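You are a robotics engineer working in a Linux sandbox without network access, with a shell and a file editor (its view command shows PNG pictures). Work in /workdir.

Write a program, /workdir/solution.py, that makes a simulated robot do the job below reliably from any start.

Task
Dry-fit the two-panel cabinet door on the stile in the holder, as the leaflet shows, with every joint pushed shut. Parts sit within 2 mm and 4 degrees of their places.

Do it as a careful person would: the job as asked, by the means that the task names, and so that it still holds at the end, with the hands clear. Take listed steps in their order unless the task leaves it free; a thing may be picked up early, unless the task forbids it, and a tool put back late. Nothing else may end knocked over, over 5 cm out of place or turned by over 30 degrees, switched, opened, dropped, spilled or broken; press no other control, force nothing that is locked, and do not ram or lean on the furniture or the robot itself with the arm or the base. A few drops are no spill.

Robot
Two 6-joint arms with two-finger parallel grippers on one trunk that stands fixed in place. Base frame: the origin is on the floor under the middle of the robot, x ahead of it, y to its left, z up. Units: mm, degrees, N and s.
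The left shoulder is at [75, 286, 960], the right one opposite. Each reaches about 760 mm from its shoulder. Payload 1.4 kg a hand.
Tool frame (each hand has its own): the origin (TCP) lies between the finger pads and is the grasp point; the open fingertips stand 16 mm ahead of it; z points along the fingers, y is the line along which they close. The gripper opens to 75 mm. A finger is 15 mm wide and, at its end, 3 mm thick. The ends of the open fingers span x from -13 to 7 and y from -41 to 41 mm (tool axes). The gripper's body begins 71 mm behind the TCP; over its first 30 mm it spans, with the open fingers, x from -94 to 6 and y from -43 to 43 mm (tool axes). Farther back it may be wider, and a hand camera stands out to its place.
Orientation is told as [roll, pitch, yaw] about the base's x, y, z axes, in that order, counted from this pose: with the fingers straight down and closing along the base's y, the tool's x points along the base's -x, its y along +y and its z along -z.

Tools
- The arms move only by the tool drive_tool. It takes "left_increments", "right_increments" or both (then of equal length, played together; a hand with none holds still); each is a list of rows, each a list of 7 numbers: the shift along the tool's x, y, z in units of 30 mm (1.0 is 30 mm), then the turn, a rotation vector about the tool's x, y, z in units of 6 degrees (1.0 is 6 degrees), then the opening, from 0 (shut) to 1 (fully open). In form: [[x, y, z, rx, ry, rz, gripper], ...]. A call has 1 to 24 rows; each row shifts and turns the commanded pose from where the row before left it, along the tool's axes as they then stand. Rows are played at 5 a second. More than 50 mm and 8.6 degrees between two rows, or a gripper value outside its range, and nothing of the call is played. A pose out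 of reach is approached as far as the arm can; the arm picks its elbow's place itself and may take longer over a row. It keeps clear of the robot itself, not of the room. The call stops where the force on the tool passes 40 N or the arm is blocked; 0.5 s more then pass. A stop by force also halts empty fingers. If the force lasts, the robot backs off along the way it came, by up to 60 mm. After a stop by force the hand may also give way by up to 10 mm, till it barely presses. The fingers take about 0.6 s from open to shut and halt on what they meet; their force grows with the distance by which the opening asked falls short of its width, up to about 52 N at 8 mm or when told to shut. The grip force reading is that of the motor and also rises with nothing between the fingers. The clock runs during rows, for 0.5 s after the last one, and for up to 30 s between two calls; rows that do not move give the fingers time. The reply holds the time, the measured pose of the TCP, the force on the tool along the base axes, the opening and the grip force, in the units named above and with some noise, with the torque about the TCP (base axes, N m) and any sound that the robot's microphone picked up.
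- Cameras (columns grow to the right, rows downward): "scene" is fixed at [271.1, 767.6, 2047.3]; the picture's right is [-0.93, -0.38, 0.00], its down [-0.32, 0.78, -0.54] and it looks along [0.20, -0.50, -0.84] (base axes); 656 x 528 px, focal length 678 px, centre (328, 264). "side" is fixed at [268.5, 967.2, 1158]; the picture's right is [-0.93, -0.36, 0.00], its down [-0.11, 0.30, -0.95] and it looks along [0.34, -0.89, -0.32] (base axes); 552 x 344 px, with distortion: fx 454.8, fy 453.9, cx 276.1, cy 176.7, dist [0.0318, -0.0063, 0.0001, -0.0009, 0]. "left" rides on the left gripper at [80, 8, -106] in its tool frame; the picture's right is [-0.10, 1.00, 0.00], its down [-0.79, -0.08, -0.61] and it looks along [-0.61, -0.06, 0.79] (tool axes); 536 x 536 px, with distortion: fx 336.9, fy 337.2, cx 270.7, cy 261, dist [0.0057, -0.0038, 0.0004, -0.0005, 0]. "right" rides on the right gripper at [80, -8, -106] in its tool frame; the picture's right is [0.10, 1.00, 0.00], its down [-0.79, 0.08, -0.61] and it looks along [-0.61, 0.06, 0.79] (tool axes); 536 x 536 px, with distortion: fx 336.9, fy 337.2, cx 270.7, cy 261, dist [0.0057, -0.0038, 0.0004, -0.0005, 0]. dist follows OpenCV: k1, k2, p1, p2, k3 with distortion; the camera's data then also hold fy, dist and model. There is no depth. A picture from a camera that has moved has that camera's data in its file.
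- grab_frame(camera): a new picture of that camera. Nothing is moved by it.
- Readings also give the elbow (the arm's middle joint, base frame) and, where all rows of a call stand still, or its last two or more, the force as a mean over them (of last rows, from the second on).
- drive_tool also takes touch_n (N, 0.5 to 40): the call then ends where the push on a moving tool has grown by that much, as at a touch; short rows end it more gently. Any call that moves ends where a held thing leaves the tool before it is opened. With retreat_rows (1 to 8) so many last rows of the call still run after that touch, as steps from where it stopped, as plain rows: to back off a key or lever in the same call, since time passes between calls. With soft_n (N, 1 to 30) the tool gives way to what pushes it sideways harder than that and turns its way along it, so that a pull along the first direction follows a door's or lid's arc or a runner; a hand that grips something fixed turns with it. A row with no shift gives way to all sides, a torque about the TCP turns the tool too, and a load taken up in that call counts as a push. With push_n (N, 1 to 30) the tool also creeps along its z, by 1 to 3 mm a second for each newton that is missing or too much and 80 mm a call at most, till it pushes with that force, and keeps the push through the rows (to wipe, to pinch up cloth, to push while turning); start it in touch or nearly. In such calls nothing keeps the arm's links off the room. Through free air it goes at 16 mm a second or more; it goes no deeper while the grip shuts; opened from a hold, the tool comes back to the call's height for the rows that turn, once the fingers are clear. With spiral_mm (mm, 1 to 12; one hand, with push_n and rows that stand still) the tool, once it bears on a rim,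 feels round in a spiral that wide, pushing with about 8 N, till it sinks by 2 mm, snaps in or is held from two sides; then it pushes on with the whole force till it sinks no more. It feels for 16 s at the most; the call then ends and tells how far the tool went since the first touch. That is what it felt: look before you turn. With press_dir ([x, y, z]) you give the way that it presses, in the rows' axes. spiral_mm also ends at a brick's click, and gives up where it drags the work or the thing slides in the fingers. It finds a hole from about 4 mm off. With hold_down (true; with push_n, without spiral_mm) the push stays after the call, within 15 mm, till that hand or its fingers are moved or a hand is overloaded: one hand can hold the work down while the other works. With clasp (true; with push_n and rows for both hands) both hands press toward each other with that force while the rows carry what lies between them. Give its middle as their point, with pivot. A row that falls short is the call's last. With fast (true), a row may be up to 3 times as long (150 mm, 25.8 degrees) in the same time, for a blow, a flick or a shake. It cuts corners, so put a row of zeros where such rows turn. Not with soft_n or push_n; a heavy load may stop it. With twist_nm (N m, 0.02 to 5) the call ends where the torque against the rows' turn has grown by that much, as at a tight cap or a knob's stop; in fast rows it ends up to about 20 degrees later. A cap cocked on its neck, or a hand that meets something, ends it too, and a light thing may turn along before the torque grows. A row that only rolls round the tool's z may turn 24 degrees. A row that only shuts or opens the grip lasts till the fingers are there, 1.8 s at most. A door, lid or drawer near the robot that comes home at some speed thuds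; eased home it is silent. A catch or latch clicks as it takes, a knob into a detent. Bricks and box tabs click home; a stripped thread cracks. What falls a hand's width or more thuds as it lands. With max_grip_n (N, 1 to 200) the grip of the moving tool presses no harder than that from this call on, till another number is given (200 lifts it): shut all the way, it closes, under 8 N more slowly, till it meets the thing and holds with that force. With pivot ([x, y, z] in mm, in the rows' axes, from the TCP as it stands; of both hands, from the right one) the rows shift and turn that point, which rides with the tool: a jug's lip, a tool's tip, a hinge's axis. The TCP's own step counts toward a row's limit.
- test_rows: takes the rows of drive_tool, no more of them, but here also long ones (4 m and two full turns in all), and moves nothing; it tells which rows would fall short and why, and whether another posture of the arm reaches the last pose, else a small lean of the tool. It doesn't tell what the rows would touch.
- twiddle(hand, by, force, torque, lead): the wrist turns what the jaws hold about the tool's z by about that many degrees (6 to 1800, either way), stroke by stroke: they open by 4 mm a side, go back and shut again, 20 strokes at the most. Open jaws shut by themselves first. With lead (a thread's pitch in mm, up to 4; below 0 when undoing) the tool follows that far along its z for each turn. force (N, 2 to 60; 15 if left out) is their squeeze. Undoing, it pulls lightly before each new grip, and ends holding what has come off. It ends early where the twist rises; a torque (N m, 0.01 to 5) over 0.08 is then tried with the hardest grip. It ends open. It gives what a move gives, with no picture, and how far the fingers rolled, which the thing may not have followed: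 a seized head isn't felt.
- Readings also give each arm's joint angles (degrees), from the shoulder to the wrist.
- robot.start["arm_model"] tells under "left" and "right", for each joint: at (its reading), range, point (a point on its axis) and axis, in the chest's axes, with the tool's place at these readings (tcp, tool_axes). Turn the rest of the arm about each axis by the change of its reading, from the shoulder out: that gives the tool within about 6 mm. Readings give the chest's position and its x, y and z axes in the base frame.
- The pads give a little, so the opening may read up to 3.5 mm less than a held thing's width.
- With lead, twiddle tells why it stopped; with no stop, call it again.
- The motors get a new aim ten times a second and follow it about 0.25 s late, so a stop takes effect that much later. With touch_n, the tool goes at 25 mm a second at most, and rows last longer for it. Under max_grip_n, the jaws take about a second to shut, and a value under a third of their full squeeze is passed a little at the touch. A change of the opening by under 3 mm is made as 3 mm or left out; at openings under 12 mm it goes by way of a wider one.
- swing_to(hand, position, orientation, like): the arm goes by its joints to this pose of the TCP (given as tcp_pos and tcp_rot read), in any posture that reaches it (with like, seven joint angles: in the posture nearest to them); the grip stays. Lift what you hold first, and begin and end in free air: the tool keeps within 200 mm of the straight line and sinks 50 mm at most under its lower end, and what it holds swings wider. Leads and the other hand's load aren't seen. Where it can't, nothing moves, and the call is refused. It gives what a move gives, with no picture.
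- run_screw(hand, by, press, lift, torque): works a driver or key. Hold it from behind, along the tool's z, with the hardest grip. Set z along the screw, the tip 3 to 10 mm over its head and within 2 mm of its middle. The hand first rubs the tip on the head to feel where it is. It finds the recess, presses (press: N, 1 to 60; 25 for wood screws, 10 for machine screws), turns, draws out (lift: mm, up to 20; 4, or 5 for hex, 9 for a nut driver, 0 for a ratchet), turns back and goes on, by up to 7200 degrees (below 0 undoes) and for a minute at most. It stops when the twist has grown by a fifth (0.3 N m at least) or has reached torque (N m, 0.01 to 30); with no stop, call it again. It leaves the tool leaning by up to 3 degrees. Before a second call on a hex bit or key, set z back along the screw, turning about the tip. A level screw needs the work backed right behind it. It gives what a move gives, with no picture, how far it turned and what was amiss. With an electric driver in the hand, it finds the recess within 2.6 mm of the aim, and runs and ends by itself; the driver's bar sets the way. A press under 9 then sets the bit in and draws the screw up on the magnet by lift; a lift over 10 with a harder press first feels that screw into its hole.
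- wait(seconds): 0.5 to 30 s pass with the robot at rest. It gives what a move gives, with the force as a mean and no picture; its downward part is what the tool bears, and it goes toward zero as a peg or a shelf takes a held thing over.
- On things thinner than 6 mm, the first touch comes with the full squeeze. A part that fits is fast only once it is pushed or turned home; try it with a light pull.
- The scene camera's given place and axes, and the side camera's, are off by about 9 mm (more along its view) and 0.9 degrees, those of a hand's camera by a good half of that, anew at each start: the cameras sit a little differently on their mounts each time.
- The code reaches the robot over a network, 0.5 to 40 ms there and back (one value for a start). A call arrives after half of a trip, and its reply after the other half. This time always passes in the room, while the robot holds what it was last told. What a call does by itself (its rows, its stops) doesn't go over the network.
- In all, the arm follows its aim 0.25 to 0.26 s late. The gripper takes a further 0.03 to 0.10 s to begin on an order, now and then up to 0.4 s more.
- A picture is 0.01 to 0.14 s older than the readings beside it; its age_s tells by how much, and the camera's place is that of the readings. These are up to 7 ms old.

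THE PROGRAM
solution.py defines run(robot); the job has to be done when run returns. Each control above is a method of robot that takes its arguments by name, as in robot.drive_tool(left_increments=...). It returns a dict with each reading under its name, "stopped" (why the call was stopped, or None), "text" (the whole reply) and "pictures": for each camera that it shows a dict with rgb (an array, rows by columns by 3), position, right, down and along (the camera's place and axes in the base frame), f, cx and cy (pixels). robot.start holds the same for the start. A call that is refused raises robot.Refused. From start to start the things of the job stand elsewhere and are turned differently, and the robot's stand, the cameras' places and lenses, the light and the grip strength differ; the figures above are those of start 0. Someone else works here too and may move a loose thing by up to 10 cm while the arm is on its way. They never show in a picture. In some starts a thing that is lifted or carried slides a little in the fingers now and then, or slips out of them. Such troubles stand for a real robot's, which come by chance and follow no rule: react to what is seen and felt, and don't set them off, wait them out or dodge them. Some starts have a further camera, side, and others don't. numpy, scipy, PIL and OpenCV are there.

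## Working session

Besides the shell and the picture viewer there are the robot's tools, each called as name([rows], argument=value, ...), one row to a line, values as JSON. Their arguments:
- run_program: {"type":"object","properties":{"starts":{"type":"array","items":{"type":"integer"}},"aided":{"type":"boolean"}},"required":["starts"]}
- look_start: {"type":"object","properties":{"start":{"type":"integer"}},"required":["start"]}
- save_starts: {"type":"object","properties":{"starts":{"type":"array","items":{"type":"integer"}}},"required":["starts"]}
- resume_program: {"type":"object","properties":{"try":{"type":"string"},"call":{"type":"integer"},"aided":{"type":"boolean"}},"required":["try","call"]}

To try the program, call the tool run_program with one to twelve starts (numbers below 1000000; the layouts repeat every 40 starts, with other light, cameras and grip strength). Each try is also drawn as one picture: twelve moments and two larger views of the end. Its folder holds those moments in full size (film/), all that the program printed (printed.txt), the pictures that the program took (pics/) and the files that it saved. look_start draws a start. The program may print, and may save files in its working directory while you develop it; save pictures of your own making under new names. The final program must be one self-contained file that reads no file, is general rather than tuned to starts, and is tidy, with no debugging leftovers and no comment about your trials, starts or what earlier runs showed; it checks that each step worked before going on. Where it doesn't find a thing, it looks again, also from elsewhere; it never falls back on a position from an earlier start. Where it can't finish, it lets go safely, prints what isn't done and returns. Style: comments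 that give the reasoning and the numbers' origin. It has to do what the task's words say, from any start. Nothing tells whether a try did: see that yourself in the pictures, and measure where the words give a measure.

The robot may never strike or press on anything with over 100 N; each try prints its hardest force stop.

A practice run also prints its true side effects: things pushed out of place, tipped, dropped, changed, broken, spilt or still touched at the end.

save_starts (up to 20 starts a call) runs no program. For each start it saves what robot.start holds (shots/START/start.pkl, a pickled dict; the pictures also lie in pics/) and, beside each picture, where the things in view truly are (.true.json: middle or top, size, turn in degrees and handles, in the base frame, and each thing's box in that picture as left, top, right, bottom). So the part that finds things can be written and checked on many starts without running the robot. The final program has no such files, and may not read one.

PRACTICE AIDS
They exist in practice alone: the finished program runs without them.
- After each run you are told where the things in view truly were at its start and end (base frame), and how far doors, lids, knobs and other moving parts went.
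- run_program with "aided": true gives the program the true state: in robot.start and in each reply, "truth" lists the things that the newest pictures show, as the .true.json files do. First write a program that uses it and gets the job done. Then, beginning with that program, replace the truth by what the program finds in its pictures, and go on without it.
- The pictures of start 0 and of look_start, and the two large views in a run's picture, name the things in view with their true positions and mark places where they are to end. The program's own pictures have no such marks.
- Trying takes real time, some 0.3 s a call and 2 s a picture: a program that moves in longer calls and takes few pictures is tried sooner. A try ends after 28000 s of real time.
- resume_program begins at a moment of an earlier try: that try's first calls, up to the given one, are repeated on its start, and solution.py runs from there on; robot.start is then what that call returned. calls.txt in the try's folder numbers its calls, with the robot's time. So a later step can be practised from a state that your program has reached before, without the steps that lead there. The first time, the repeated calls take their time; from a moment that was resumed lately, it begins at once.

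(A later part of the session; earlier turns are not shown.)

```bash
cd /workdir; for s in 54 65 68 74; do echo "== $s"; W=230 ./ev $s | grep -v "still\|groove\|] look" | head -50; done
```

```text
== 54
[69] ===== lower stile
[71] draw near right [792.2 -340.3 786.3] [679.4 -423.2 786.3] 60.0 [750.1 -308.2 763.2 -0.1 -0.3 -121.6]
[89] SETBACK no grasp gets the stile into its seat
[93] ===== lower stile
[94] SETBACK no grasp gets the stile into its seat
[96] ===== lower stile
[97] SETBACK no grasp gets the stile into its seat
[99] ===== lower stile
[100] SETBACK no grasp gets the stile into its seat
[100] Traceback (most recent call last):
 File "/workdir/dev/all.py", line 3097, in persist
 return step()
 File "/workdir/dev/hook.py", line 63, in complete
 dump(cell,f'state{N[1]:04d}.pkl'); _complete(cell,seat)
 ~~~~~~~~~^^^^^^^^^^^
 File "/workdir/dev/all.py", line 3109, in complete
 fill(cell, seat)
 ~~~~^^^^^^^^^^^^
 File "/workdir/dev/all.py", line 3060, in fill
 raise Setback(f"no grasp gets the {part.name} into its seat")
core.Setback: no grasp gets the stile into its seat

During handling of the above exception, another exception occurred:

Traceback (most recent call last):
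 File "/workdir/dev/hook.py", line 132, in first
 for seat in cell.seats[:n]: persist(cell,functools.partial(complete,cell,seat))
 ~~~~~~~^^^^^^^^^^^^^^^^^^^^^^^^^^^^^^^^^^^^^^^^^^^^
 File "/workdir/dev/all.py", line 3101, in persist
 regain(cell)
 ~~~~~~^^^^^^
 File "/workdir/dev/hook.py", line 122, in regain
 if LIMIT[1]>=LIMIT[0]: raise Enough()
 ^^^^^^^^^^^^^^
hook.Enough

== 65
[70] ===== lower stile
[72] draw near left [704.1 345.3 761.7] [661.6 400.9 761.7] 40.0 [679.4 267. 750.8 -72.6 63.3 -64.]
[99] plan 7.1 left [-67.8 -7.8 -0. 41.8 100.8 100.8] {'lean': 13, 'slant': 16, 'spare': 24.0, 'cost': 2.9104} None
[110] lifted False [709.5 233.2 786.4] [0.3 -1. 0.] [0.9 0.3 0.2] [([688.0, 194.0, 778.0], -75.0, 81)]
[115] check grip [-52. 99.7] [18.7 0.1 -3.2 -1.4 -17.2 2.]
[115] plan 2.3 left [-83.1 -15.9 -0.3 54.2 89. 92.6] None None
[130] plan 0.8 right [31.1 -10.5 0.1 -90. 0.2 0.1] None (np.float64(-4.0), 21)
[166] wedge [2. 8. 6.5] [0.5 -6.2 28.1 0.5 -5.8 30.] [-0.8 -0.3 -0.6] 44.6
[167] wedge [3 8 0] [1.8 -1. 23.2 1.8 -0.6 27.] [-4.4 -0.9 1.] 44.6
[168] wedge [4. 4. 0.] [1.5 -0.7 19.2 1.5 -1.6 23.9] [-2.8 -0.3 0.3] 44.6
[169] wedge [9 4 0] [1.1 0.2 18. 1. -1.9 21.5] [-5.7 -2.8 2.8] 44.6
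[171] entered [-0. 0.5 20.4 -0. -1.3 21.2] [-5.7 -2.8 2.8] []
[179] followed [-23.3 160.6 159.4 157.6 -47.8] [-0.3 0.4 15.7 -0.6 -0. -0.4]
[181] seated lower stile [-0.2 0.2 15.8 -0.5 0.1 -0.3] []
[195] press left 0 3 give 6.6 pitch 36 sunk 6.3 [0. -0. 0.1 0. -0. 0.8] [-6.1 -15.9 2.4] []
[198] seated lower stile [-0.1 -0.1 0.1 -0.1 0.1 0.7] []
[198] true 0.7053290400628569 [([597.0, 40.0, 774.0], -90.0, 0)]
== 68
[63] ===== lower stile
[66] plan 3.6 right [67.8 -7.8 0. -84.9 -35.2 35.2] {'lean': 10, 'slant': 0, 'spare': 25.0, 'cost': 0.16000000000000003} None
[78] lifted True [679.6 -126.5 796.] [-0.3 -1. 0.] [1. -0.3 0.2] [([668.0, -121.0, 794.0], 75.0, 86)]
[78] plan 2.5 right [66.3 -11.8 0.5 -84.2 -35.2 35.5] None None
[92] plan 0.7 left [-71.8 -0. 13.9 -0.2 119.5 0.1] None (np.float64(4.0), 21)
[116] wedge [2. 8. 6.5] [-1.2 6.4 30. -1.2 8.5 29.5] [-2.1 1.2 0.5] 19.7
[117] wedge [3 8 0] [0.9 -1.9 25.9 0.9 -2.7 27.1] [4.6 -0.1 0.2] 19.7
[118] wedge [4. 4. 0.] [0.6 -1.2 24.8 0.6 -0.5 24.1] [-1. -0.1 0.2] 19.7
[119] wedge [9 4 0] [-0.1 -0.9 21.3 -0.1 -0.1 21.1] [-2.9 0.1 -0.4] 19.7
[121] entered [-0.7 0.3 22.8 -0.7 -0.3 20.2] [-2.9 0.1 -0.4] []
[131] followed [-28.9 222.2 222.3 -24.1 -95.7] [-0.4 -0.2 0.2 -0.4 -0.1 0.3]
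[133] seated lower stile [-0.3 -0.1 0.2 -0.3 -0.1 0.2] []
[133] true 0.20894824003989143 [([547.0, -60.0, 774.0], 90.0, 0)]
== 74
[76] ===== lower stile
[78] plan 4.6 left [67.8 -7.8 0. -84.9 -35.2 35.2] {'lean': 13, 'slant': 8, 'spare': 20.0, 'cost': 1.4304000000000001} None
[88] lifted False [639. 25.2 789.4] [-0. 1. -0.] [-1. -0. -0.2] [([641.0, 13.0, 780.0], -87.0, 82)]
[93] check grip [2. 1.8 -115.6 -94.6 -76. -114.8 -27.4 -113.4 -98. -80.5 -127.6 -33.9 -84.9] [9.9 -0. -0.1 -0.8 -11. 0.8]
[93] plan 2.1 left [67.2 -20.4 0. -85.1 -34.6 34.6] None None
[97] SETBACK the stile is not where it should be
[102] ===== lower stile
[107] check grip [25.1 14.7 -153. -46.3 6.7 -144.6 5. -147.9 -43.1 -22.7 -133.9 -92.8 -109.5] [6.5 -0.1 0.8 -0.1 -14.1 -0.]
[107] plan 2.2 left [67.2 -20.4 0. -85.1 -34.6 34.6] None None
[111] SETBACK the stile is not where it should be
[115] ===== lower stile
[119] check grip [-41.7 -14.1 -152.7 -36.7 -103. -139.8 -50.4 -142.1 -40.8 -88.6 -155.2 -63.3 -26.6] [5.6 0. 1.4 -0. -17.1 -0.]
[119] plan 2.1 left [67.2 -20.4 0. -85.1 -34.6 34.6] None None
[123] SETBACK the stile is not where it should be
[127] ===== lower stile
[132] check grip [-135.1 -112.7 -177.3 -86. 18.3 -99. 3.7 -78.9 -141.5 -74.4 -75.4 -164.6 11.2] [-7.6 -0.3 18.2 -1.3 -17.1 1.4]
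[132] plan 2.4 left [67.2 -20.4 0. -85.1 -34.6 34.6] None None
[139] SETBACK the stile is not where it should be
[139] pkl'); _complete(cell,seat)
 ~~~~~~~~~^^^^^^^^^^^
 File "/workdir/dev/all.py", line 3109, in complete
 fill(cell, seat)
 ~~~~^^^^^^^^^^^^
 File "/workdir/dev/all.py", line 3067, in fill
 hand_over(cell, plan, part)
 ~~~~~~~~~^^^^^^^^^^^^^^^^^^
 File "/workdir/dev/all.py", line 1886, in hand_over
 close_in(cell, taker, lambda: part.T @ taken.T, taken.approach,
 ~~~~~~~~^^^^^^^^^^^^^^^^^^^^^^^^^^^^^^^^^^^^^^^^^^^^^^^^^^^^^^^
 lambda mm: [in_space(part, mm, mm / 2)], 0.56)
 ^^^^^^^^^^^^^^^^^^^^^^^^^^^^^^^^^^^^^^^^^^^^^^
 File "/workdir/dev/all.py", line 1851, in close_in
 cell.locate([arm], freedoms(mm), reach, least)
 ~~~~~~~~~~~^^^^^^^^^^^^^^^^^^^^^^^^^^^^^^^^^^^
 File "/workdir/dev/all.py", line 1330, in locate
 raise Setback(f"the {freedoms[0].members[0].name} is not where it should be")
core.Setback: the stile is not where it should be

During handling of the above exception, another exception occurred:

Traceback (most recent call last):
 File "/workdir/dev/hook.py", line 132, in first
 for seat in cell.seats[:n]: persist(cell,functools.partial(complete,cell,seat))
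 ~~~~~~~^^^^^^^^^^^^^^^^^^^^^^^^^^^^^^^^^^^^^^^^^^^^
 File "/workdir/dev/all.py", line 3101, in persist
 regain(cell)
 ~~~~~~^^^^^^
 File "/workdir/dev/hook.py", line 122, in regain
 if LIMIT[1]>=LIMIT[0]: raise Enough()
 ^^^^^^^^^^^^^^
```

```bash
cd /workdir && W=200 ./trc 74 | awk -F'[][]' '$2>=78 && $2<=98' ; cat mo
```

```text
[78] still rail 0.66 4.0
[78] still rail 0.77 6.0
[78] show L037
[78] plan 4.6 left [67.8 -7.8 0. -84.9 -35.2 35.2] {'lean': 13, 'slant': 8, 'spare': 20.0, 'cost': 1.4304000000000001} None
[82] look L038 ['left'] True sup 0.87/204 | stile 1.00/55 [-0. 2.4 -0.1 0.1 -0. -0.2] cam 2.5/0.1 2.3s
[84] look L039 ['left'] True sup 0.88/214 | stile 1.00/92 [0.4 -0.1 -0.3 -0. 0.1 0.] cam 0.5/0.2 1.2s
[86] clamped 44.9 [-9.3 0. -8.5 -0. 0.8 0.]
[88] look L040 ['left'] False sup 0.30/161 | stile 0.15/75 [0. 0. 0. 0. 0. 0.] cam 0.0/0.0 1.1s
[88] lifted False [639. 25.2 789.4] [-0. 1. -0.] [-1. -0. -0.2] [([641.0, 13.0, 780.0], -87.0, 82)]
[93] check grip [2. 1.8 -115.6 -94.6 -76. -114.8 -27.4 -113.4 -98. -80.5 -127.6 -33.9 -84.9] [9.9 -0. -0.1 -0.8 -11. 0.8]
[93] look L041 ['left', 'right'] False sup 0.60/710 | stile 0.40/387 [0. 0. 0. 0. 0. 0.] cam 0.0/0.0 0.1s
[93] plan 2.1 left [67.2 -20.4 0. -85.1 -34.6 34.6] None None
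[97] look L042 ['right'] False sup 0.78/472 | stile 0.52/118 [0. 0. 0. 0. 0. 0.] cam 0.0/0.0 1.7s
[97] PRINT setback: the stile is not where it should be
[97] SETBACK the stile is not where it should be
#!/usr/bin/env python3
# mo START n1 n2 ... [-s scale] : mosaic of look pictures of the newest run
import sys,glob,cv2,numpy as np
a=sys.argv[1:]; s=None
if '-s' in a: s=float(a[-1]); a=a[:-2]
d=sorted(glob.glob(f'/workdir/runs/*start{a[0]}'))[-1] if '_' not in a[0] else '/workdir/runs/'+a[0]
ims=[cv2.imread(f'{d}/L{int(n):03d}.jpg') for n in a[1:]]
s=s or (1 if len(ims)==1 else .65)
ims=[cv2.resize(i,None,fx=s,fy=s,interpolation=cv2.INTER_AREA) for i in ims]
h=max(i.shape[0] for i in ims); w=max(i.shape[1] for i in ims)
ims=[np.pad(i,((0,h-i.shape[0]),(0,w-i.shape[1]),(0,0))) for i in ims]; n=min(2,len(ims))
while len(ims)%n: ims.append(0*ims[0])
cv2.imwrite('/workdir/dev/m.png',np.vstack([np.hstack(ims[i:i+n]) for i in range(0,len(ims),n)]))
```

```bash
cd /workdir && ./mo 74 41 -s 1
```

```text
(no output)
```

View /workdir/dev/m.png

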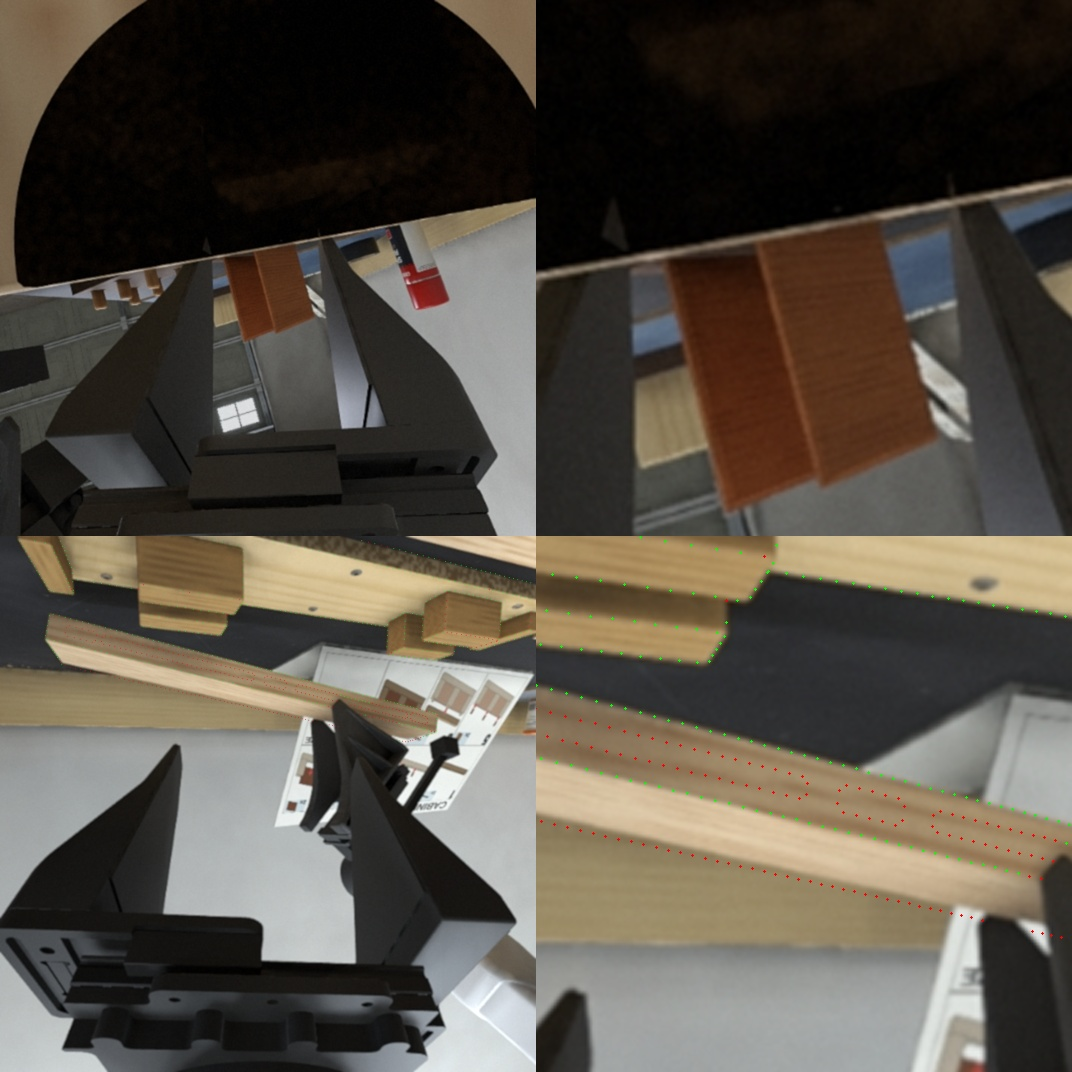

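```bash
cd /workdir && W=200 ./trc 74 | grep "groove\|examine\|find " | head -30; cat src/k_finding.py | sed -n '/^def groove_contrast/,/^def survey/p'; grep -n "^def \|^class " src/k_finding.py
```

```text
[5] find holder 0.72 [540.5 50.7 771.2 -0.5 2. -90.3]
[6] find leaflet 0.69 [792.4 323.2 740.3 0. 0.4 -92.8]
[6] find stile 0.73 [627.5 21.9 750.6 66.6 -73.2 -73.4]
[6] find stile 0.67 [434.2 55.6 751.2 69.8 -68.5 -68.7]
[6] find block 0.74 [416. -281.9 748.7 0. 0.1 -69.1]
[6] find stand 0.53 [605.3 -324.9 752.9 0. -0. -58.1]
[25] find stand 0.42 [577.1 -304.9 752.9 -0. -0. -141.6]
[27] find stand 0.54 [601.4 -310.3 753. -0. -0. -59.7]
[29] find stand 0.08 [724.3 636.3 753.2 -0. 0. -85.2]
[31] find stand 0.00 None
[49] find stand 0.64 [599.2 -311.2 754.9 0.1 0.1 -58.2]
[49] find rail 0.66 [425.5 392.1 749.9 65.5 -74.9 -74.9]
[49] find rail 0.77 [545.4 504.4 750. 72.3 -64.4 -64.5]
[49] find rail 0.71 [480.6 306.1 749.7 71. -66.5 -66.5]
[51] examine stand right share 0.82/301 like 0.91 [600.4 -313.2 755.1 0. -0.2 -58.6]
[53] examine block right share 0.72/275 like 0.89 [412.4 -283.9 749.8 -0.2 -0.3 -68.9]
[55] groove stile -1 22 [85.6 74.2 87.7 83.2 76.1] 0.95
[55] examine stile right share 0.95/177 like 0.97 [626.7 23. 750.3 -66.5 73.1 -73.4]
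[57] groove stile -1 12 [85.8 63.3 79.6 74.5 69.3] 0.93
[57] examine stile right share 0.99/182 like 1.00 [626.8 22.7 750.4 -66.3 73. -73.3]
[61] groove stile -1 21 [83. 63.4 81.5 71.6 66.4] 0.91
[61] examine stile left share 0.93/161 like 0.93 [627.1 23.8 750.1 -66.4 73.2 -73.7]
[65] examine stile right share 0.97/193 like 0.92 [627.2 22.5 750.7 -72.2 -65.5 65.]
[70] groove stile 1 40 [74. 85.2 59.2 53.1 46.] 0.58
[70] examine stile left share 0.96/429 like 1.00 [433.8 56.1 750.7 69.7 -68.4 -68.6]
[72] groove rail 1 40 [43.5 62.6 36.5 33.3 31.8] 0.60
[72] examine rail left share 0.91/227 like 0.97 [480.9 305.2 750.3 70.7 -67.5 -67.1]
[74] examine rail left share 0.83/225 like 1.00 [423.5 396.2 750.6 65.6 -75. -76.3]
[76] groove rail 1 40 [67.2 80.7 42.2 33.9 38.] 0.46
[76] examine rail left share 0.93/227 like 1.00 [543.5 505.2 754.3 72.6 -64.1 -64.3]
def groove_contrast(cell, views, part):
    """Above zero if a part's only groove is on the face where it is thought to be, else below.

    A face's middle is compared with its rims, which works in the shade too, where edges fade.
    """
    half, total = part.shape.half, 0
    along, out = (X, Z) if part.shape is STILE else (Z, X)
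    for view, side in itertools.product(views, (1, -1)):
        line = np.outer(np.linspace(-0.85, 0.85, 40), along * half) + side * out * half
        strips = apply(part.T, line + np.outer((-6.8, 6.8, -2, 0, 2), Y)[:, None])
        eye, (a, b) = view.T[:3, 3], view.project(strips[:2])
        seen = np.abs((unit(np.gradient(a, axis=0)) * (b - a)[:, ::-1]) @ (1, -1)) > 7     # pixels wide
        for strip in strips[:2]:
            seen &= (view.shows(strip) & (first_hit(eye, strip, cell.bodies) > 1)
                     & (first_hit(eye, strip, view.screens, 2) > 1))
        if seen.sum() > 10:
            light = np.median(sample(view, view.channels[..., 0], strips[:, seen]), 1)
            total += side * (GROOVE_SHADE - light[2:].min() / light[:2].mean())
            say('groove', part.name, side, seen.sum(), light, '%.2f' % (light[2:].min() / light[:2].mean()))
    return total


def rivals(cell, part):
    """All the ways in which a part that was seen from afar may truly lie, with their freedoms."""
    axis = part.shape.half.argmax()
    kinds = (NARROW_KIND, WIDE_KIND) if part.name == "rail" else (part.kind,)
    start = part.T
    for kind, roll in itertools.product(kinds, range(0, 360, 30)):
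        rolled = start @ pose(turn(axis, roll))
        if roll < 180 or kind in (STILE_KIND, NARROW_KIND):
            part.kind, part.T = kind, rolled
            if roll % 90 == 0:
                part.T = at_rest(cell, part)
                yield cell.resting(part, 5), 1.0
            # It may also be propped up on something, which is less likely.
            part.T = rolled
            yield Freedom([part], rolled, [5, 5, 5, *(3 + 6 * EYE[axis])]), 0.93


def examine(cell, body):
    """A close look from the side shows just how a thing lies, and which face has the grooves."""
    group, postures, single = cell.group(body), [], isinstance(body, Part)
    found = body.T[:3, 3]
    arms = sorted(cell.arms, key=lambda arm: -arm.side * (body.T[1, 3] - cell.holder.T[1, 3]))
    # Seen from above, a groove's lit wall looks like the wood beside it.
    low = (24, 32) if single else (40, 52)
    for arm, dips in ((arms[0], low), (arms[0], (36, 48)), (arms[1], low), (arms[0], (44, 60))):
        cell.park(arm.other)
        try:
            cell.watch(arm, np.vstack([apply(b.T, b.shape.vertices) for b in group]), fresh=postures,
                       across=[body.T[:3, body.shape.half.argmax()] * single], dips=dips,
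                       ranges=(220, 280, 350, 420))
        except Setback:
            continue
        postures.append(arm.q)
        views = [cell.view(arm)]
        cell.look([arm], views=views)
        fit = Fit(views, group, cell.bodies, cell.loose(body, 12), 45)
        (share, length), clear = fit.support(), True
        if single:
            results = []
            for freedom, likelihood in rivals(cell, body):
                trial = Fit(views, group, cell.bodies, [freedom], 14)
                results.append((trial.evidence(group) * likelihood, trial.support(), body.kind, body.T))
            evidence, (share, length), body.kind, body.T = max(results, key=lambda result: result[0])
            margin = min(evidence - e for e, _, kind, T in results
                         if kind is not body.kind or abs(T[:3, 1] @ body.T[:3, 1]) < 0.77)
            clear = margin > 0.02 * evidence + 1
            if body.kind.lopsided:
                contrast = groove_contrast(cell, views, body)
                body.T = body.T if contrast > 0 else body.T @ TWIST
                clear &= abs(contrast) > 0.06 or dips[0] > 40
            say('   ', 'ev %.0f margin %.1f' % (evidence, margin), body.shape.half)
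        search = Search(cell, views[0])
        likeness = search.likeness(search.uncovered(group), group)
        say('examine', body.name, arm.name, 'share %.2f/%d like %.2f' % (share, length, likeness), log6(body.T)); show(views, group, cell.bodies)
        if (share * likeness < (0.6 if single else 0.4)     # the trays are dark, so their edges are faint
                or length < norm(body.shape.half) / 2
                or overlaps(core(body), [other for other in cell.bodies if other not in group])):
            fit.place(0 * fit.x)
        elif clear:
            body.examined = True
            return
    cell.mirages.append((body.name, found))
    cell.lose(body)
16:def ramp(value, low, high):
20:def materials(view, centre):
38:def sample(view, image, points):
46:def carried(group, motion):
54:def surface(body):
68:class Search:
186:def find(cell, group, pictures, allowance=0.0):
207:def stances(group):
221:def core(body):
227:def at_rest(cell, body):
236:def scene_view(cell):
252:def searches(cell):
268:def survey(cell):
300:def find_holder(cell):
315:def calibrate(cell, arm):
331:def groove_contrast(cell, views, part):
353:def rivals(cell, part):
370:def examine(cell, body):
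```

```bash
cd /workdir && sed -n '/^def stances/,$p' src/k_finding.py
```

```text
def stances(group):
    """The ways in which a group can rest, each placed at the origin.

    A stile may also be on the holder's plate, or have toppled onto its blocks.
    """
    lead = group[0]
    if not isinstance(lead, Part):
        return [carried(group, shift(z=lead.T[2, 3]) @ inv(lead.T))]
    ways = [(rx(90), 0), (EYE, 0)] + {STILE: [(rx(90), PLATE), (EYE, PLATE), (rx(90), PLATE + BLOCKS)],
                                      PANEL: []}.get(lead.shape, [(ry(90), 0)])
    return [[Body(lead.name, lead.shape, pose(R, Z * (TABLE + up + np.abs(R[2]) @ lead.shape.half)))]
            for R, up in ways]


def core(body):
    axis = body.shape.half.argmax()
    return apply(body.T, body.shape.middle
                 + np.outer(np.linspace(-0.8, 0.8, 20), EYE[axis] * body.shape.half))


def at_rest(cell, body):
    """The body's pose when it is set down on the bench, or on the holder if it is over that."""
    along, across, _ = np.abs(apply(inv(cell.holder.T), core(body))).T
    height = TABLE + PLATE * ((along < HOLDER.half[0]) & (across < HOLDER.half[1])).any()
    if abs(body.T[2, 1]) > 0.7 and ((np.abs(along - 110) < 30) & (across < 34)).any():
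        height += BLOCKS                # lying flat, it does not fit between them
    return shift(z=height + np.abs(body.T[2, :3]) @ body.shape.half - body.T[2, 3]) @ body.T


def scene_view(cell):
    """A picture from the scene camera, which is first set right against what is well known."""
    for arm in cell.arms:
        cell.park(arm)
    view = cell.picture("scene")
    known = [body for body in cell.bodies if (body.carrier or body).examined]
    share = 1.0 if cell.scene is None else 0.5
    view.T = view.T if cell.scene is None else cell.scene
    if known:
        fit = Fit([view], known, cell.bodies, [Freedom([view], view.T, share * MOUNTING)], 25 * share)
        if fit.support()[0] < 0.4:
            fit.place(0 * fit.x)
        cell.scene = view.T
    return view


def searches(cell):
    """One picture after the other: the hands' cameras look where the scene camera is not enough."""
    yield Search(cell, scene_view(cell))
    for x, y in ((110, 0), (-90, 0), (-90, 300), (200, 300), (-90, -330), (150, -330)):
        arm = cell.right if y < 0 else cell.left
        with contextlib.suppress(Setback):
            cell.park(arm.other)
            calibrate(cell, arm)
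            points = (*cell.centre, TABLE) + corners((x - 90, y - 130, 0), (x + 90, y + 130, 0))
            cell.watch(arm, points, dips=(40, 52, 64), ranges=(340, 420, 500))
            views = [cell.view(arm)]
            if cell.holder:
                cell.look([arm], views=views)
            yield Search(cell, views[0])


def survey(cell):
    """Checks that everything is still where it was, searches for what is not, and examines that."""
    def needed(group):
        return group[-1].shape not in (BLOCK, STAND) or group[0] in cell.displaced

    def size(body):
        return norm(body.shape.half)

    for _ in range(3):
        pictures, = itertools.tee(searches(cell), 1)    # each copy of this begins at the first one
        first = next(copy.copy(pictures))
        for body in cell.leaders():
            if first.gone(cell.group(body)):
                cell.lose(body)
        # Big things come first, as a small one may look like a piece of a big one.
        for group in sorted(cell.missing, key=lambda group: -size(group[0])):
            find(cell, group, copy.copy(pictures) if needed(group) else [first])
        for arm in cell.arms:
            calibrate(cell, arm)
        for body in sorted(cell.leaders(), key=lambda body: body.T[1, 3]):
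            if not body.examined and body.shape is not LEAFLET:
                examine(cell, body)
        lacking = [group[0] for group in cell.missing if needed(group)]
        if not lacking:
            return
    for body in cell.leaders():
        if isinstance(body, Part) and size(body) < max(map(size, lacking)):
            cell.lose(body)
    del cell.mirages[::2]
    raise Setback("not found: " + ", ".join(body.name for body in lacking))


def find_holder(cell):
    """All else is measured from the holder, so an error in its place does no harm."""
    cell.holder, cell.scene, cell.bodies = None, None, []
    holder = Body("holder", HOLDER, shift(z=TABLE + 34.5))
    view = find(cell, [holder], searches(cell), 0.05)
    if not view:
        raise Setback("the holder is not found")
    # It stands level on the bench; that it seems not to is the camera's error.
    level = pose(rz(log6(holder.T)[5]), (*holder.T[:2, 3], TABLE + 34.5))
    view.T, holder.T = level @ inv(holder.T) @ view.T, level
    Fit([view], [holder], [holder], [on_bench(holder, 30, 3), Freedom([view], view.T, MOUNTING)], 6)
    cell.holder, cell.seats, holder.examined = holder, seats(holder), True
    cell.mirages.append((holder.name, holder.T[:3, 3]))


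def calibrate(cell, arm):
    """Learns where the arm's camera and fingers truly are, from five views of the holder."""
    postures = []
    if not arm.mounted:
        cell.park(arm.other)
        cell.find_fingers(arm)
    while cell.holder and len(arm.sightings) < 5:
        cell.park(arm.other)
        if len(postures) == 10:
            raise Setback(f"the {arm.name} camera does not find the holder")
        cell.watch(arm, apply(cell.holder.T, np.outer((-150, -50, 50, 150), X)), fresh=postures,
                   ranges=(190, 260, 340, 420))
        postures.append(arm.q)
        cell.look([arm], [], 30 if arm.sightings else 70)


def groove_contrast(cell, views, part):
    """Above zero if a part's only groove is on the face where it is thought to be, else below.

    A face's middle is compared with its rims, which works in the shade too, where edges fade.
    """
    half, total = part.shape.half, 0
    along, out = (X, Z) if part.shape is STILE else (Z, X)
    for view, side in itertools.product(views, (1, -1)):
        line = np.outer(np.linspace(-0.85, 0.85, 40), along * half) + side * out * half
        strips = apply(part.T, line + np.outer((-6.8, 6.8, -2, 0, 2), Y)[:, None])
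        eye, (a, b) = view.T[:3, 3], view.project(strips[:2])
        seen = np.abs((unit(np.gradient(a, axis=0)) * (b - a)[:, ::-1]) @ (1, -1)) > 7     # pixels wide
        for strip in strips[:2]:
            seen &= (view.shows(strip) & (first_hit(eye, strip, cell.bodies) > 1)
                     & (first_hit(eye, strip, view.screens, 2) > 1))
        if seen.sum() > 10:
            light = np.median(sample(view, view.channels[..., 0], strips[:, seen]), 1)
            total += side * (GROOVE_SHADE - light[2:].min() / light[:2].mean())
            say('groove', part.name, side, seen.sum(), light, '%.2f' % (light[2:].min() / light[:2].mean()))
    return total


def rivals(cell, part):
    """All the ways in which a part that was seen from afar may truly lie, with their freedoms."""
    axis = part.shape.half.argmax()
    kinds = (NARROW_KIND, WIDE_KIND) if part.name == "rail" else (part.kind,)
    start = part.T
    for kind, roll in itertools.product(kinds, range(0, 360, 30)):
        rolled = start @ pose(turn(axis, roll))
        if roll < 180 or kind in (STILE_KIND, NARROW_KIND):
            part.kind, part.T = kind, rolled
            if roll % 90 == 0:
                part.T = at_rest(cell, part)
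                yield cell.resting(part, 5), 1.0
            # It may also be propped up on something, which is less likely.
            part.T = rolled
            yield Freedom([part], rolled, [5, 5, 5, *(3 + 6 * EYE[axis])]), 0.93


def examine(cell, body):
    """A close look from the side shows just how a thing lies, and which face has the grooves."""
    group, postures, single = cell.group(body), [], isinstance(body, Part)
    found = body.T[:3, 3]
    arms = sorted(cell.arms, key=lambda arm: -arm.side * (body.T[1, 3] - cell.holder.T[1, 3]))
    # Seen from above, a groove's lit wall looks like the wood beside it.
    low = (24, 32) if single else (40, 52)
    for arm, dips in ((arms[0], low), (arms[0], (36, 48)), (arms[1], low), (arms[0], (44, 60))):
        cell.park(arm.other)
        try:
            cell.watch(arm, np.vstack([apply(b.T, b.shape.vertices) for b in group]), fresh=postures,
                       across=[body.T[:3, body.shape.half.argmax()] * single], dips=dips,
                       ranges=(220, 280, 350, 420))
        except Setback:
            continue
        postures.append(arm.q)
        views = [cell.view(arm)]
        cell.look([arm], views=views)
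        fit = Fit(views, group, cell.bodies, cell.loose(body, 12), 45)
        (share, length), clear = fit.support(), True
        if single:
            results = []
            for freedom, likelihood in rivals(cell, body):
                trial = Fit(views, group, cell.bodies, [freedom], 14)
                results.append((trial.evidence(group) * likelihood, trial.support(), body.kind, body.T))
            evidence, (share, length), body.kind, body.T = max(results, key=lambda result: result[0])
            margin = min(evidence - e for e, _, kind, T in results
                         if kind is not body.kind or abs(T[:3, 1] @ body.T[:3, 1]) < 0.77)
            clear = margin > 0.02 * evidence + 1
            if body.kind.lopsided:
                contrast = groove_contrast(cell, views, body)
                body.T = body.T if contrast > 0 else body.T @ TWIST
                clear &= abs(contrast) > 0.06 or dips[0] > 40
            say('   ', 'ev %.0f margin %.1f' % (evidence, margin), body.shape.half)
        search = Search(cell, views[0])
        likeness = search.likeness(search.uncovered(group), group)
        say('examine', body.name, arm.name, 'share %.2f/%d like %.2f' % (share, length, likeness), log6(body.T)); show(views, group, cell.bodies)
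        if (share * likeness < (0.6 if single else 0.4)     # the trays are dark, so their edges are faint
                or length < norm(body.shape.half) / 2
                or overlaps(core(body), [other for other in cell.bodies if other not in group])):
            fit.place(0 * fit.x)
        elif clear:
            body.examined = True
            return
    cell.mirages.append((body.name, found))
    cell.lose(body)
```

```bash
cd /workdir && ls && wc -l src/* && cat dev/stub.py && cat dev/hook.py && cat solution.py
```

```text
dev
ev
mo
pics
rs
runs
shots
solution.py
src
start0
trc
     8 src/0_header.txt
    99 src/a_geometry.py
   181 src/b_shapes.py
   248 src/c_vision.py
   159 src/d_hand.py
   289 src/e_arm.py
   204 src/f_parts.py
   387 src/g_cell.py
   230 src/h_plan.py
   363 src/i_skills.py
   429 src/j_fitting.py
   415 src/k_finding.py
   143 src/l_job.py
  3155 total
import os; os.environ['OMP_NUM_THREADS']='1'
import sys; sys.path.insert(0,'/workdir/dev')
from hook import go
def run(robot): go(robot)
"""development logging: overlays of every look, trace of every call"""
from sim import *
import core
LOG=open('trace.txt','w'); N=[0,0]
def say(*a): print(f'[{N[1]}]',*a,file=LOG,flush=True)
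core.say=say
_look=Cell.look
def look(self,arms,freedoms=(),reach=12,views=None,least=SOFT,widths=(1,)):
    t=time.time(); before={b:b.T for b in self.bodies}
    fit=_look(self,arms,freedoms,reach,views,least,widths); N[0]+=1; freedoms=fit.freedoms[:len(freedoms)]
    ims=[]; at=0
    for v in fit.views:
        im=cv2.resize(v.rgb[:,:,::-1],None,fx=3,fy=3,interpolation=cv2.INTER_CUBIC); c=[]
        for e in fit.edges:
            if e.view is not v: continue
            for u,m,w in zip(e.uv,fit.matched[at:],e.weight): cv2.circle(im,(int((u[0]+.5)*3),int((u[1]+.5)*3)),1,(0,255,0) if m>.45*w else (0,0,255),-1)
            at+=len(e.uv)
            if freedoms and e.body is freedoms[0].members[0] and len(e.uv): c=e.uv
        ims.append(cv2.resize(im,None,fx=1/3,fy=1/3,interpolation=cv2.INTER_AREA))
        x,y=np.clip((np.mean(c,0) if len(c) else v.centre)*3-268,0,np.array(im.shape[1::-1])-536).astype(int); ims.append(im[y:y+536,x:x+536])
    mosaic(ims,2,f'L{N[0]:03d}.jpg')
    say(f'look L{N[0]:03d}',[a.name for a in arms],fit.found,'sup %.2f/%d'%fit.support(),*['| %s %.2f/%d'%(f.members[0].name,*fit.support(f.members))+' '+str(f.spread@f.x) for f in freedoms],'cam %.1f/%.1f'%tuple(np.max([norm((f.spread@f.x).reshape(2,3)) for f in fit.freedoms[len(freedoms):]],0)),'%.1fs'%(time.time()-t))
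    return fit
Cell.look=look
class Spy:
    def __init__(s,robot): s.r=robot; s.start=robot.start; s.Refused=robot.Refused; s.truth=None; s.last={}; s.seen={}
    def __getattr__(s,n):
        def f(**k):
            r=getattr(s.r,n)(**k); N[1]+=1
            if n=='grab_frame' and k['camera'] in ('scene','side'):
                if k['camera'] not in s.last: pickle.dump(r['pictures'][k['camera']],open(k['camera']+'.pkl','wb'))
                s.last.update(r['pictures'])
            if r.get('truth'):
                s.truth=r['truth']
                for t in s.truth:
                    if t['name'] in ('tenon block','panel stand'):
                        p=np.r_[t['centre'],t['yaw']]; o=s.seen.setdefault(t['name'],p)
                        if norm(p-o)>2.5: say('MOVED',t['name'],p-o); s.seen[t['name']]=p
            extra=[l for l in r['text'].split('\n') if l and not l.startswith(('clock','left_','right_','chest','left joints','right joints','stops so far'))] if n!='grab_frame' else ''
            if extra: say(n,extra)
            return r
        return f
def true(cell,name):
    return [(t['centre'],t['yaw'],t['tilt']) for t in cell.robot.truth or [] if name in t['name']]
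def show(views,bodies,scene):
    N[0]+=1; mosaic([draw(v,bodies,scene,2,col=(0,0,255)) for v in views],1,f'L{N[0]:03d}.jpg'); say(f'show L{N[0]:03d}')
core.show=show
_survey=core.survey
def survey(cell):
    try: _survey(cell)
    finally:
        if cell.robot.last.get('scene') and cell.scene is not None:
            v=View(cell.robot.last['scene']); v.T=cell.scene; show([v],cell.bodies,cell.bodies)
core.survey=survey
_drive=core.drive_home
def drive_home(cell,seat):
    r=_drive(cell,seat)
    say('true',r,[t for t in true(cell,seat.part.name) if norm(np.array(t[0])-seat.T[:3,3])<45])
    return r
core.drive_home=drive_home
_complete=core.complete
def complete(cell,seat):
    dump(cell,f'state{N[1]:04d}.pkl'); _complete(cell,seat)
core.complete=complete
_regain=core.regain
def regain(cell):
    dump(cell,f'setback{N[1]:04d}.pkl'); _regain(cell)
core.regain=regain
core.true=true
def resume(robot,path,prepare=None,only=99):
    import traceback
    robot=Spy(robot); cell=undump(path,robot)
    for a in cell.arms: a.read(robot.start); a.anchor()
    try:
        todo=cell.open_seats()[:only]
        if prepare: prepare(cell)
        for seat in todo: persist(cell,functools.partial(complete,cell,seat))
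        if only==99: persist(cell,functools.partial(finish,cell))
    except Exception: say(traceback.format_exc()[-1500:]); print('EXC')
    print('calls',N[1])
def go(robot):
    import traceback
    core.print=lambda *a: (say('PRINT',*a), print(*a) if 'setback' not in a[0] else 0)
    t=time.time()
    try: core.run(Spy(robot))
    except Exception: say(traceback.format_exc()[-1500:]); print('EXC')
    print('calls',N[1],'%.0fs'%(time.time()-t))
LAG=open('lag.txt','w')
def log_lag(arm,q,travel): print(arm.name,N[1],'miss',np.round(q-arm.q,2).tolist(),'lag',np.round(arm.aim-arm.q,2).tolist(),'mm %.1f'%norm((arm.tool(q)-arm.tool())[:3,3]),file=LAG,flush=True)
core.log_lag=log_lag
def log_lag(arm,q,travel,kind='move'):
    load=arm.lead(q, Z * arm.held.kind.weight, inv(arm.grasp)[:3, 3]) if arm.held else np.zeros(6)
    print(json.dumps([arm.name,N[1],kind]+[np.round(v,3).tolist() for v in (q,travel,arm.aim,arm.q,load)]),file=LAG,flush=True)
core.log_lag=log_lag
def stand_test(robot):
    import traceback, types
    robot=Spy(robot); cell=Cell(robot)
    core.print=lambda *a: say('PRINT',*a)
    def one():
        for count in range(4):
            if not (cell.left.held or cell.right.held):
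                survey(cell)
                part=min([b for b in cell.bodies if b.shape is PANEL and b.carrier],key=lambda p:min(pick_cost(cell,p),9)+p.T[0,3]/200)
                say('pick cost',pick_cost(cell,part),true(cell,'stand'))
                if pick_cost(cell,part)>.3+.2*count:
                    dump(cell,f'state{N[1]:04d}.pkl'); bring_round(cell,part.carrier); continue
                o=min([(*pick_options(cell,a,part),a) for a in cell.arms],key=lambda o:o[0].min()); i=o[0].argmin()
                take(cell,types.SimpleNamespace(arm=o[2],grasp=part.kind.grasps[i],approach=IN_LINE[0]),part)
            return put_down(cell,cell.left if cell.left.held else cell.right)
    try:
        for arm in cell.arms: arm.anchor()
        persist(cell,functools.partial(find_holder,cell),3); cell.missing+=kit()
        for k in range(2): say('===== panel',k); persist(cell,one,3)
        say('===== back'); dump(cell,f'state{N[1]:04d}.pkl'); persist(cell,functools.partial(put_back,cell),3)
        say('end',true(cell,'stand'))
    except Exception: say(traceback.format_exc()[-1500:]); print('EXC')
    print('calls',N[1])
class Enough(Exception): pass
LIMIT=[99,0]
def regain(cell):
    dump(cell,f'setback{N[1]:04d}.pkl'); LIMIT[1]+=1
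    if LIMIT[1]>=LIMIT[0]: raise Enough()
    _regain(cell)
core.regain=regain
def first(robot,n=1):
    import traceback
    core.print=lambda *a: say('PRINT',*a)
    robot=Spy(robot); cell=Cell(robot)
    try:
        for arm in cell.arms: arm.anchor()
        persist(cell,functools.partial(take_stock,cell),4)
        for seat in cell.seats[:n]: persist(cell,functools.partial(complete,cell,seat))
    except Exception: say(traceback.format_exc()[-1500:]); print('EXC')
    print('calls',N[1])
import os; os.environ['OMP_NUM_THREADS']='1'
import sys; sys.path.insert(0,'/workdir/dev')
import hook
hook.LIMIT[0]=4
def run(robot): hook.first(robot)
```

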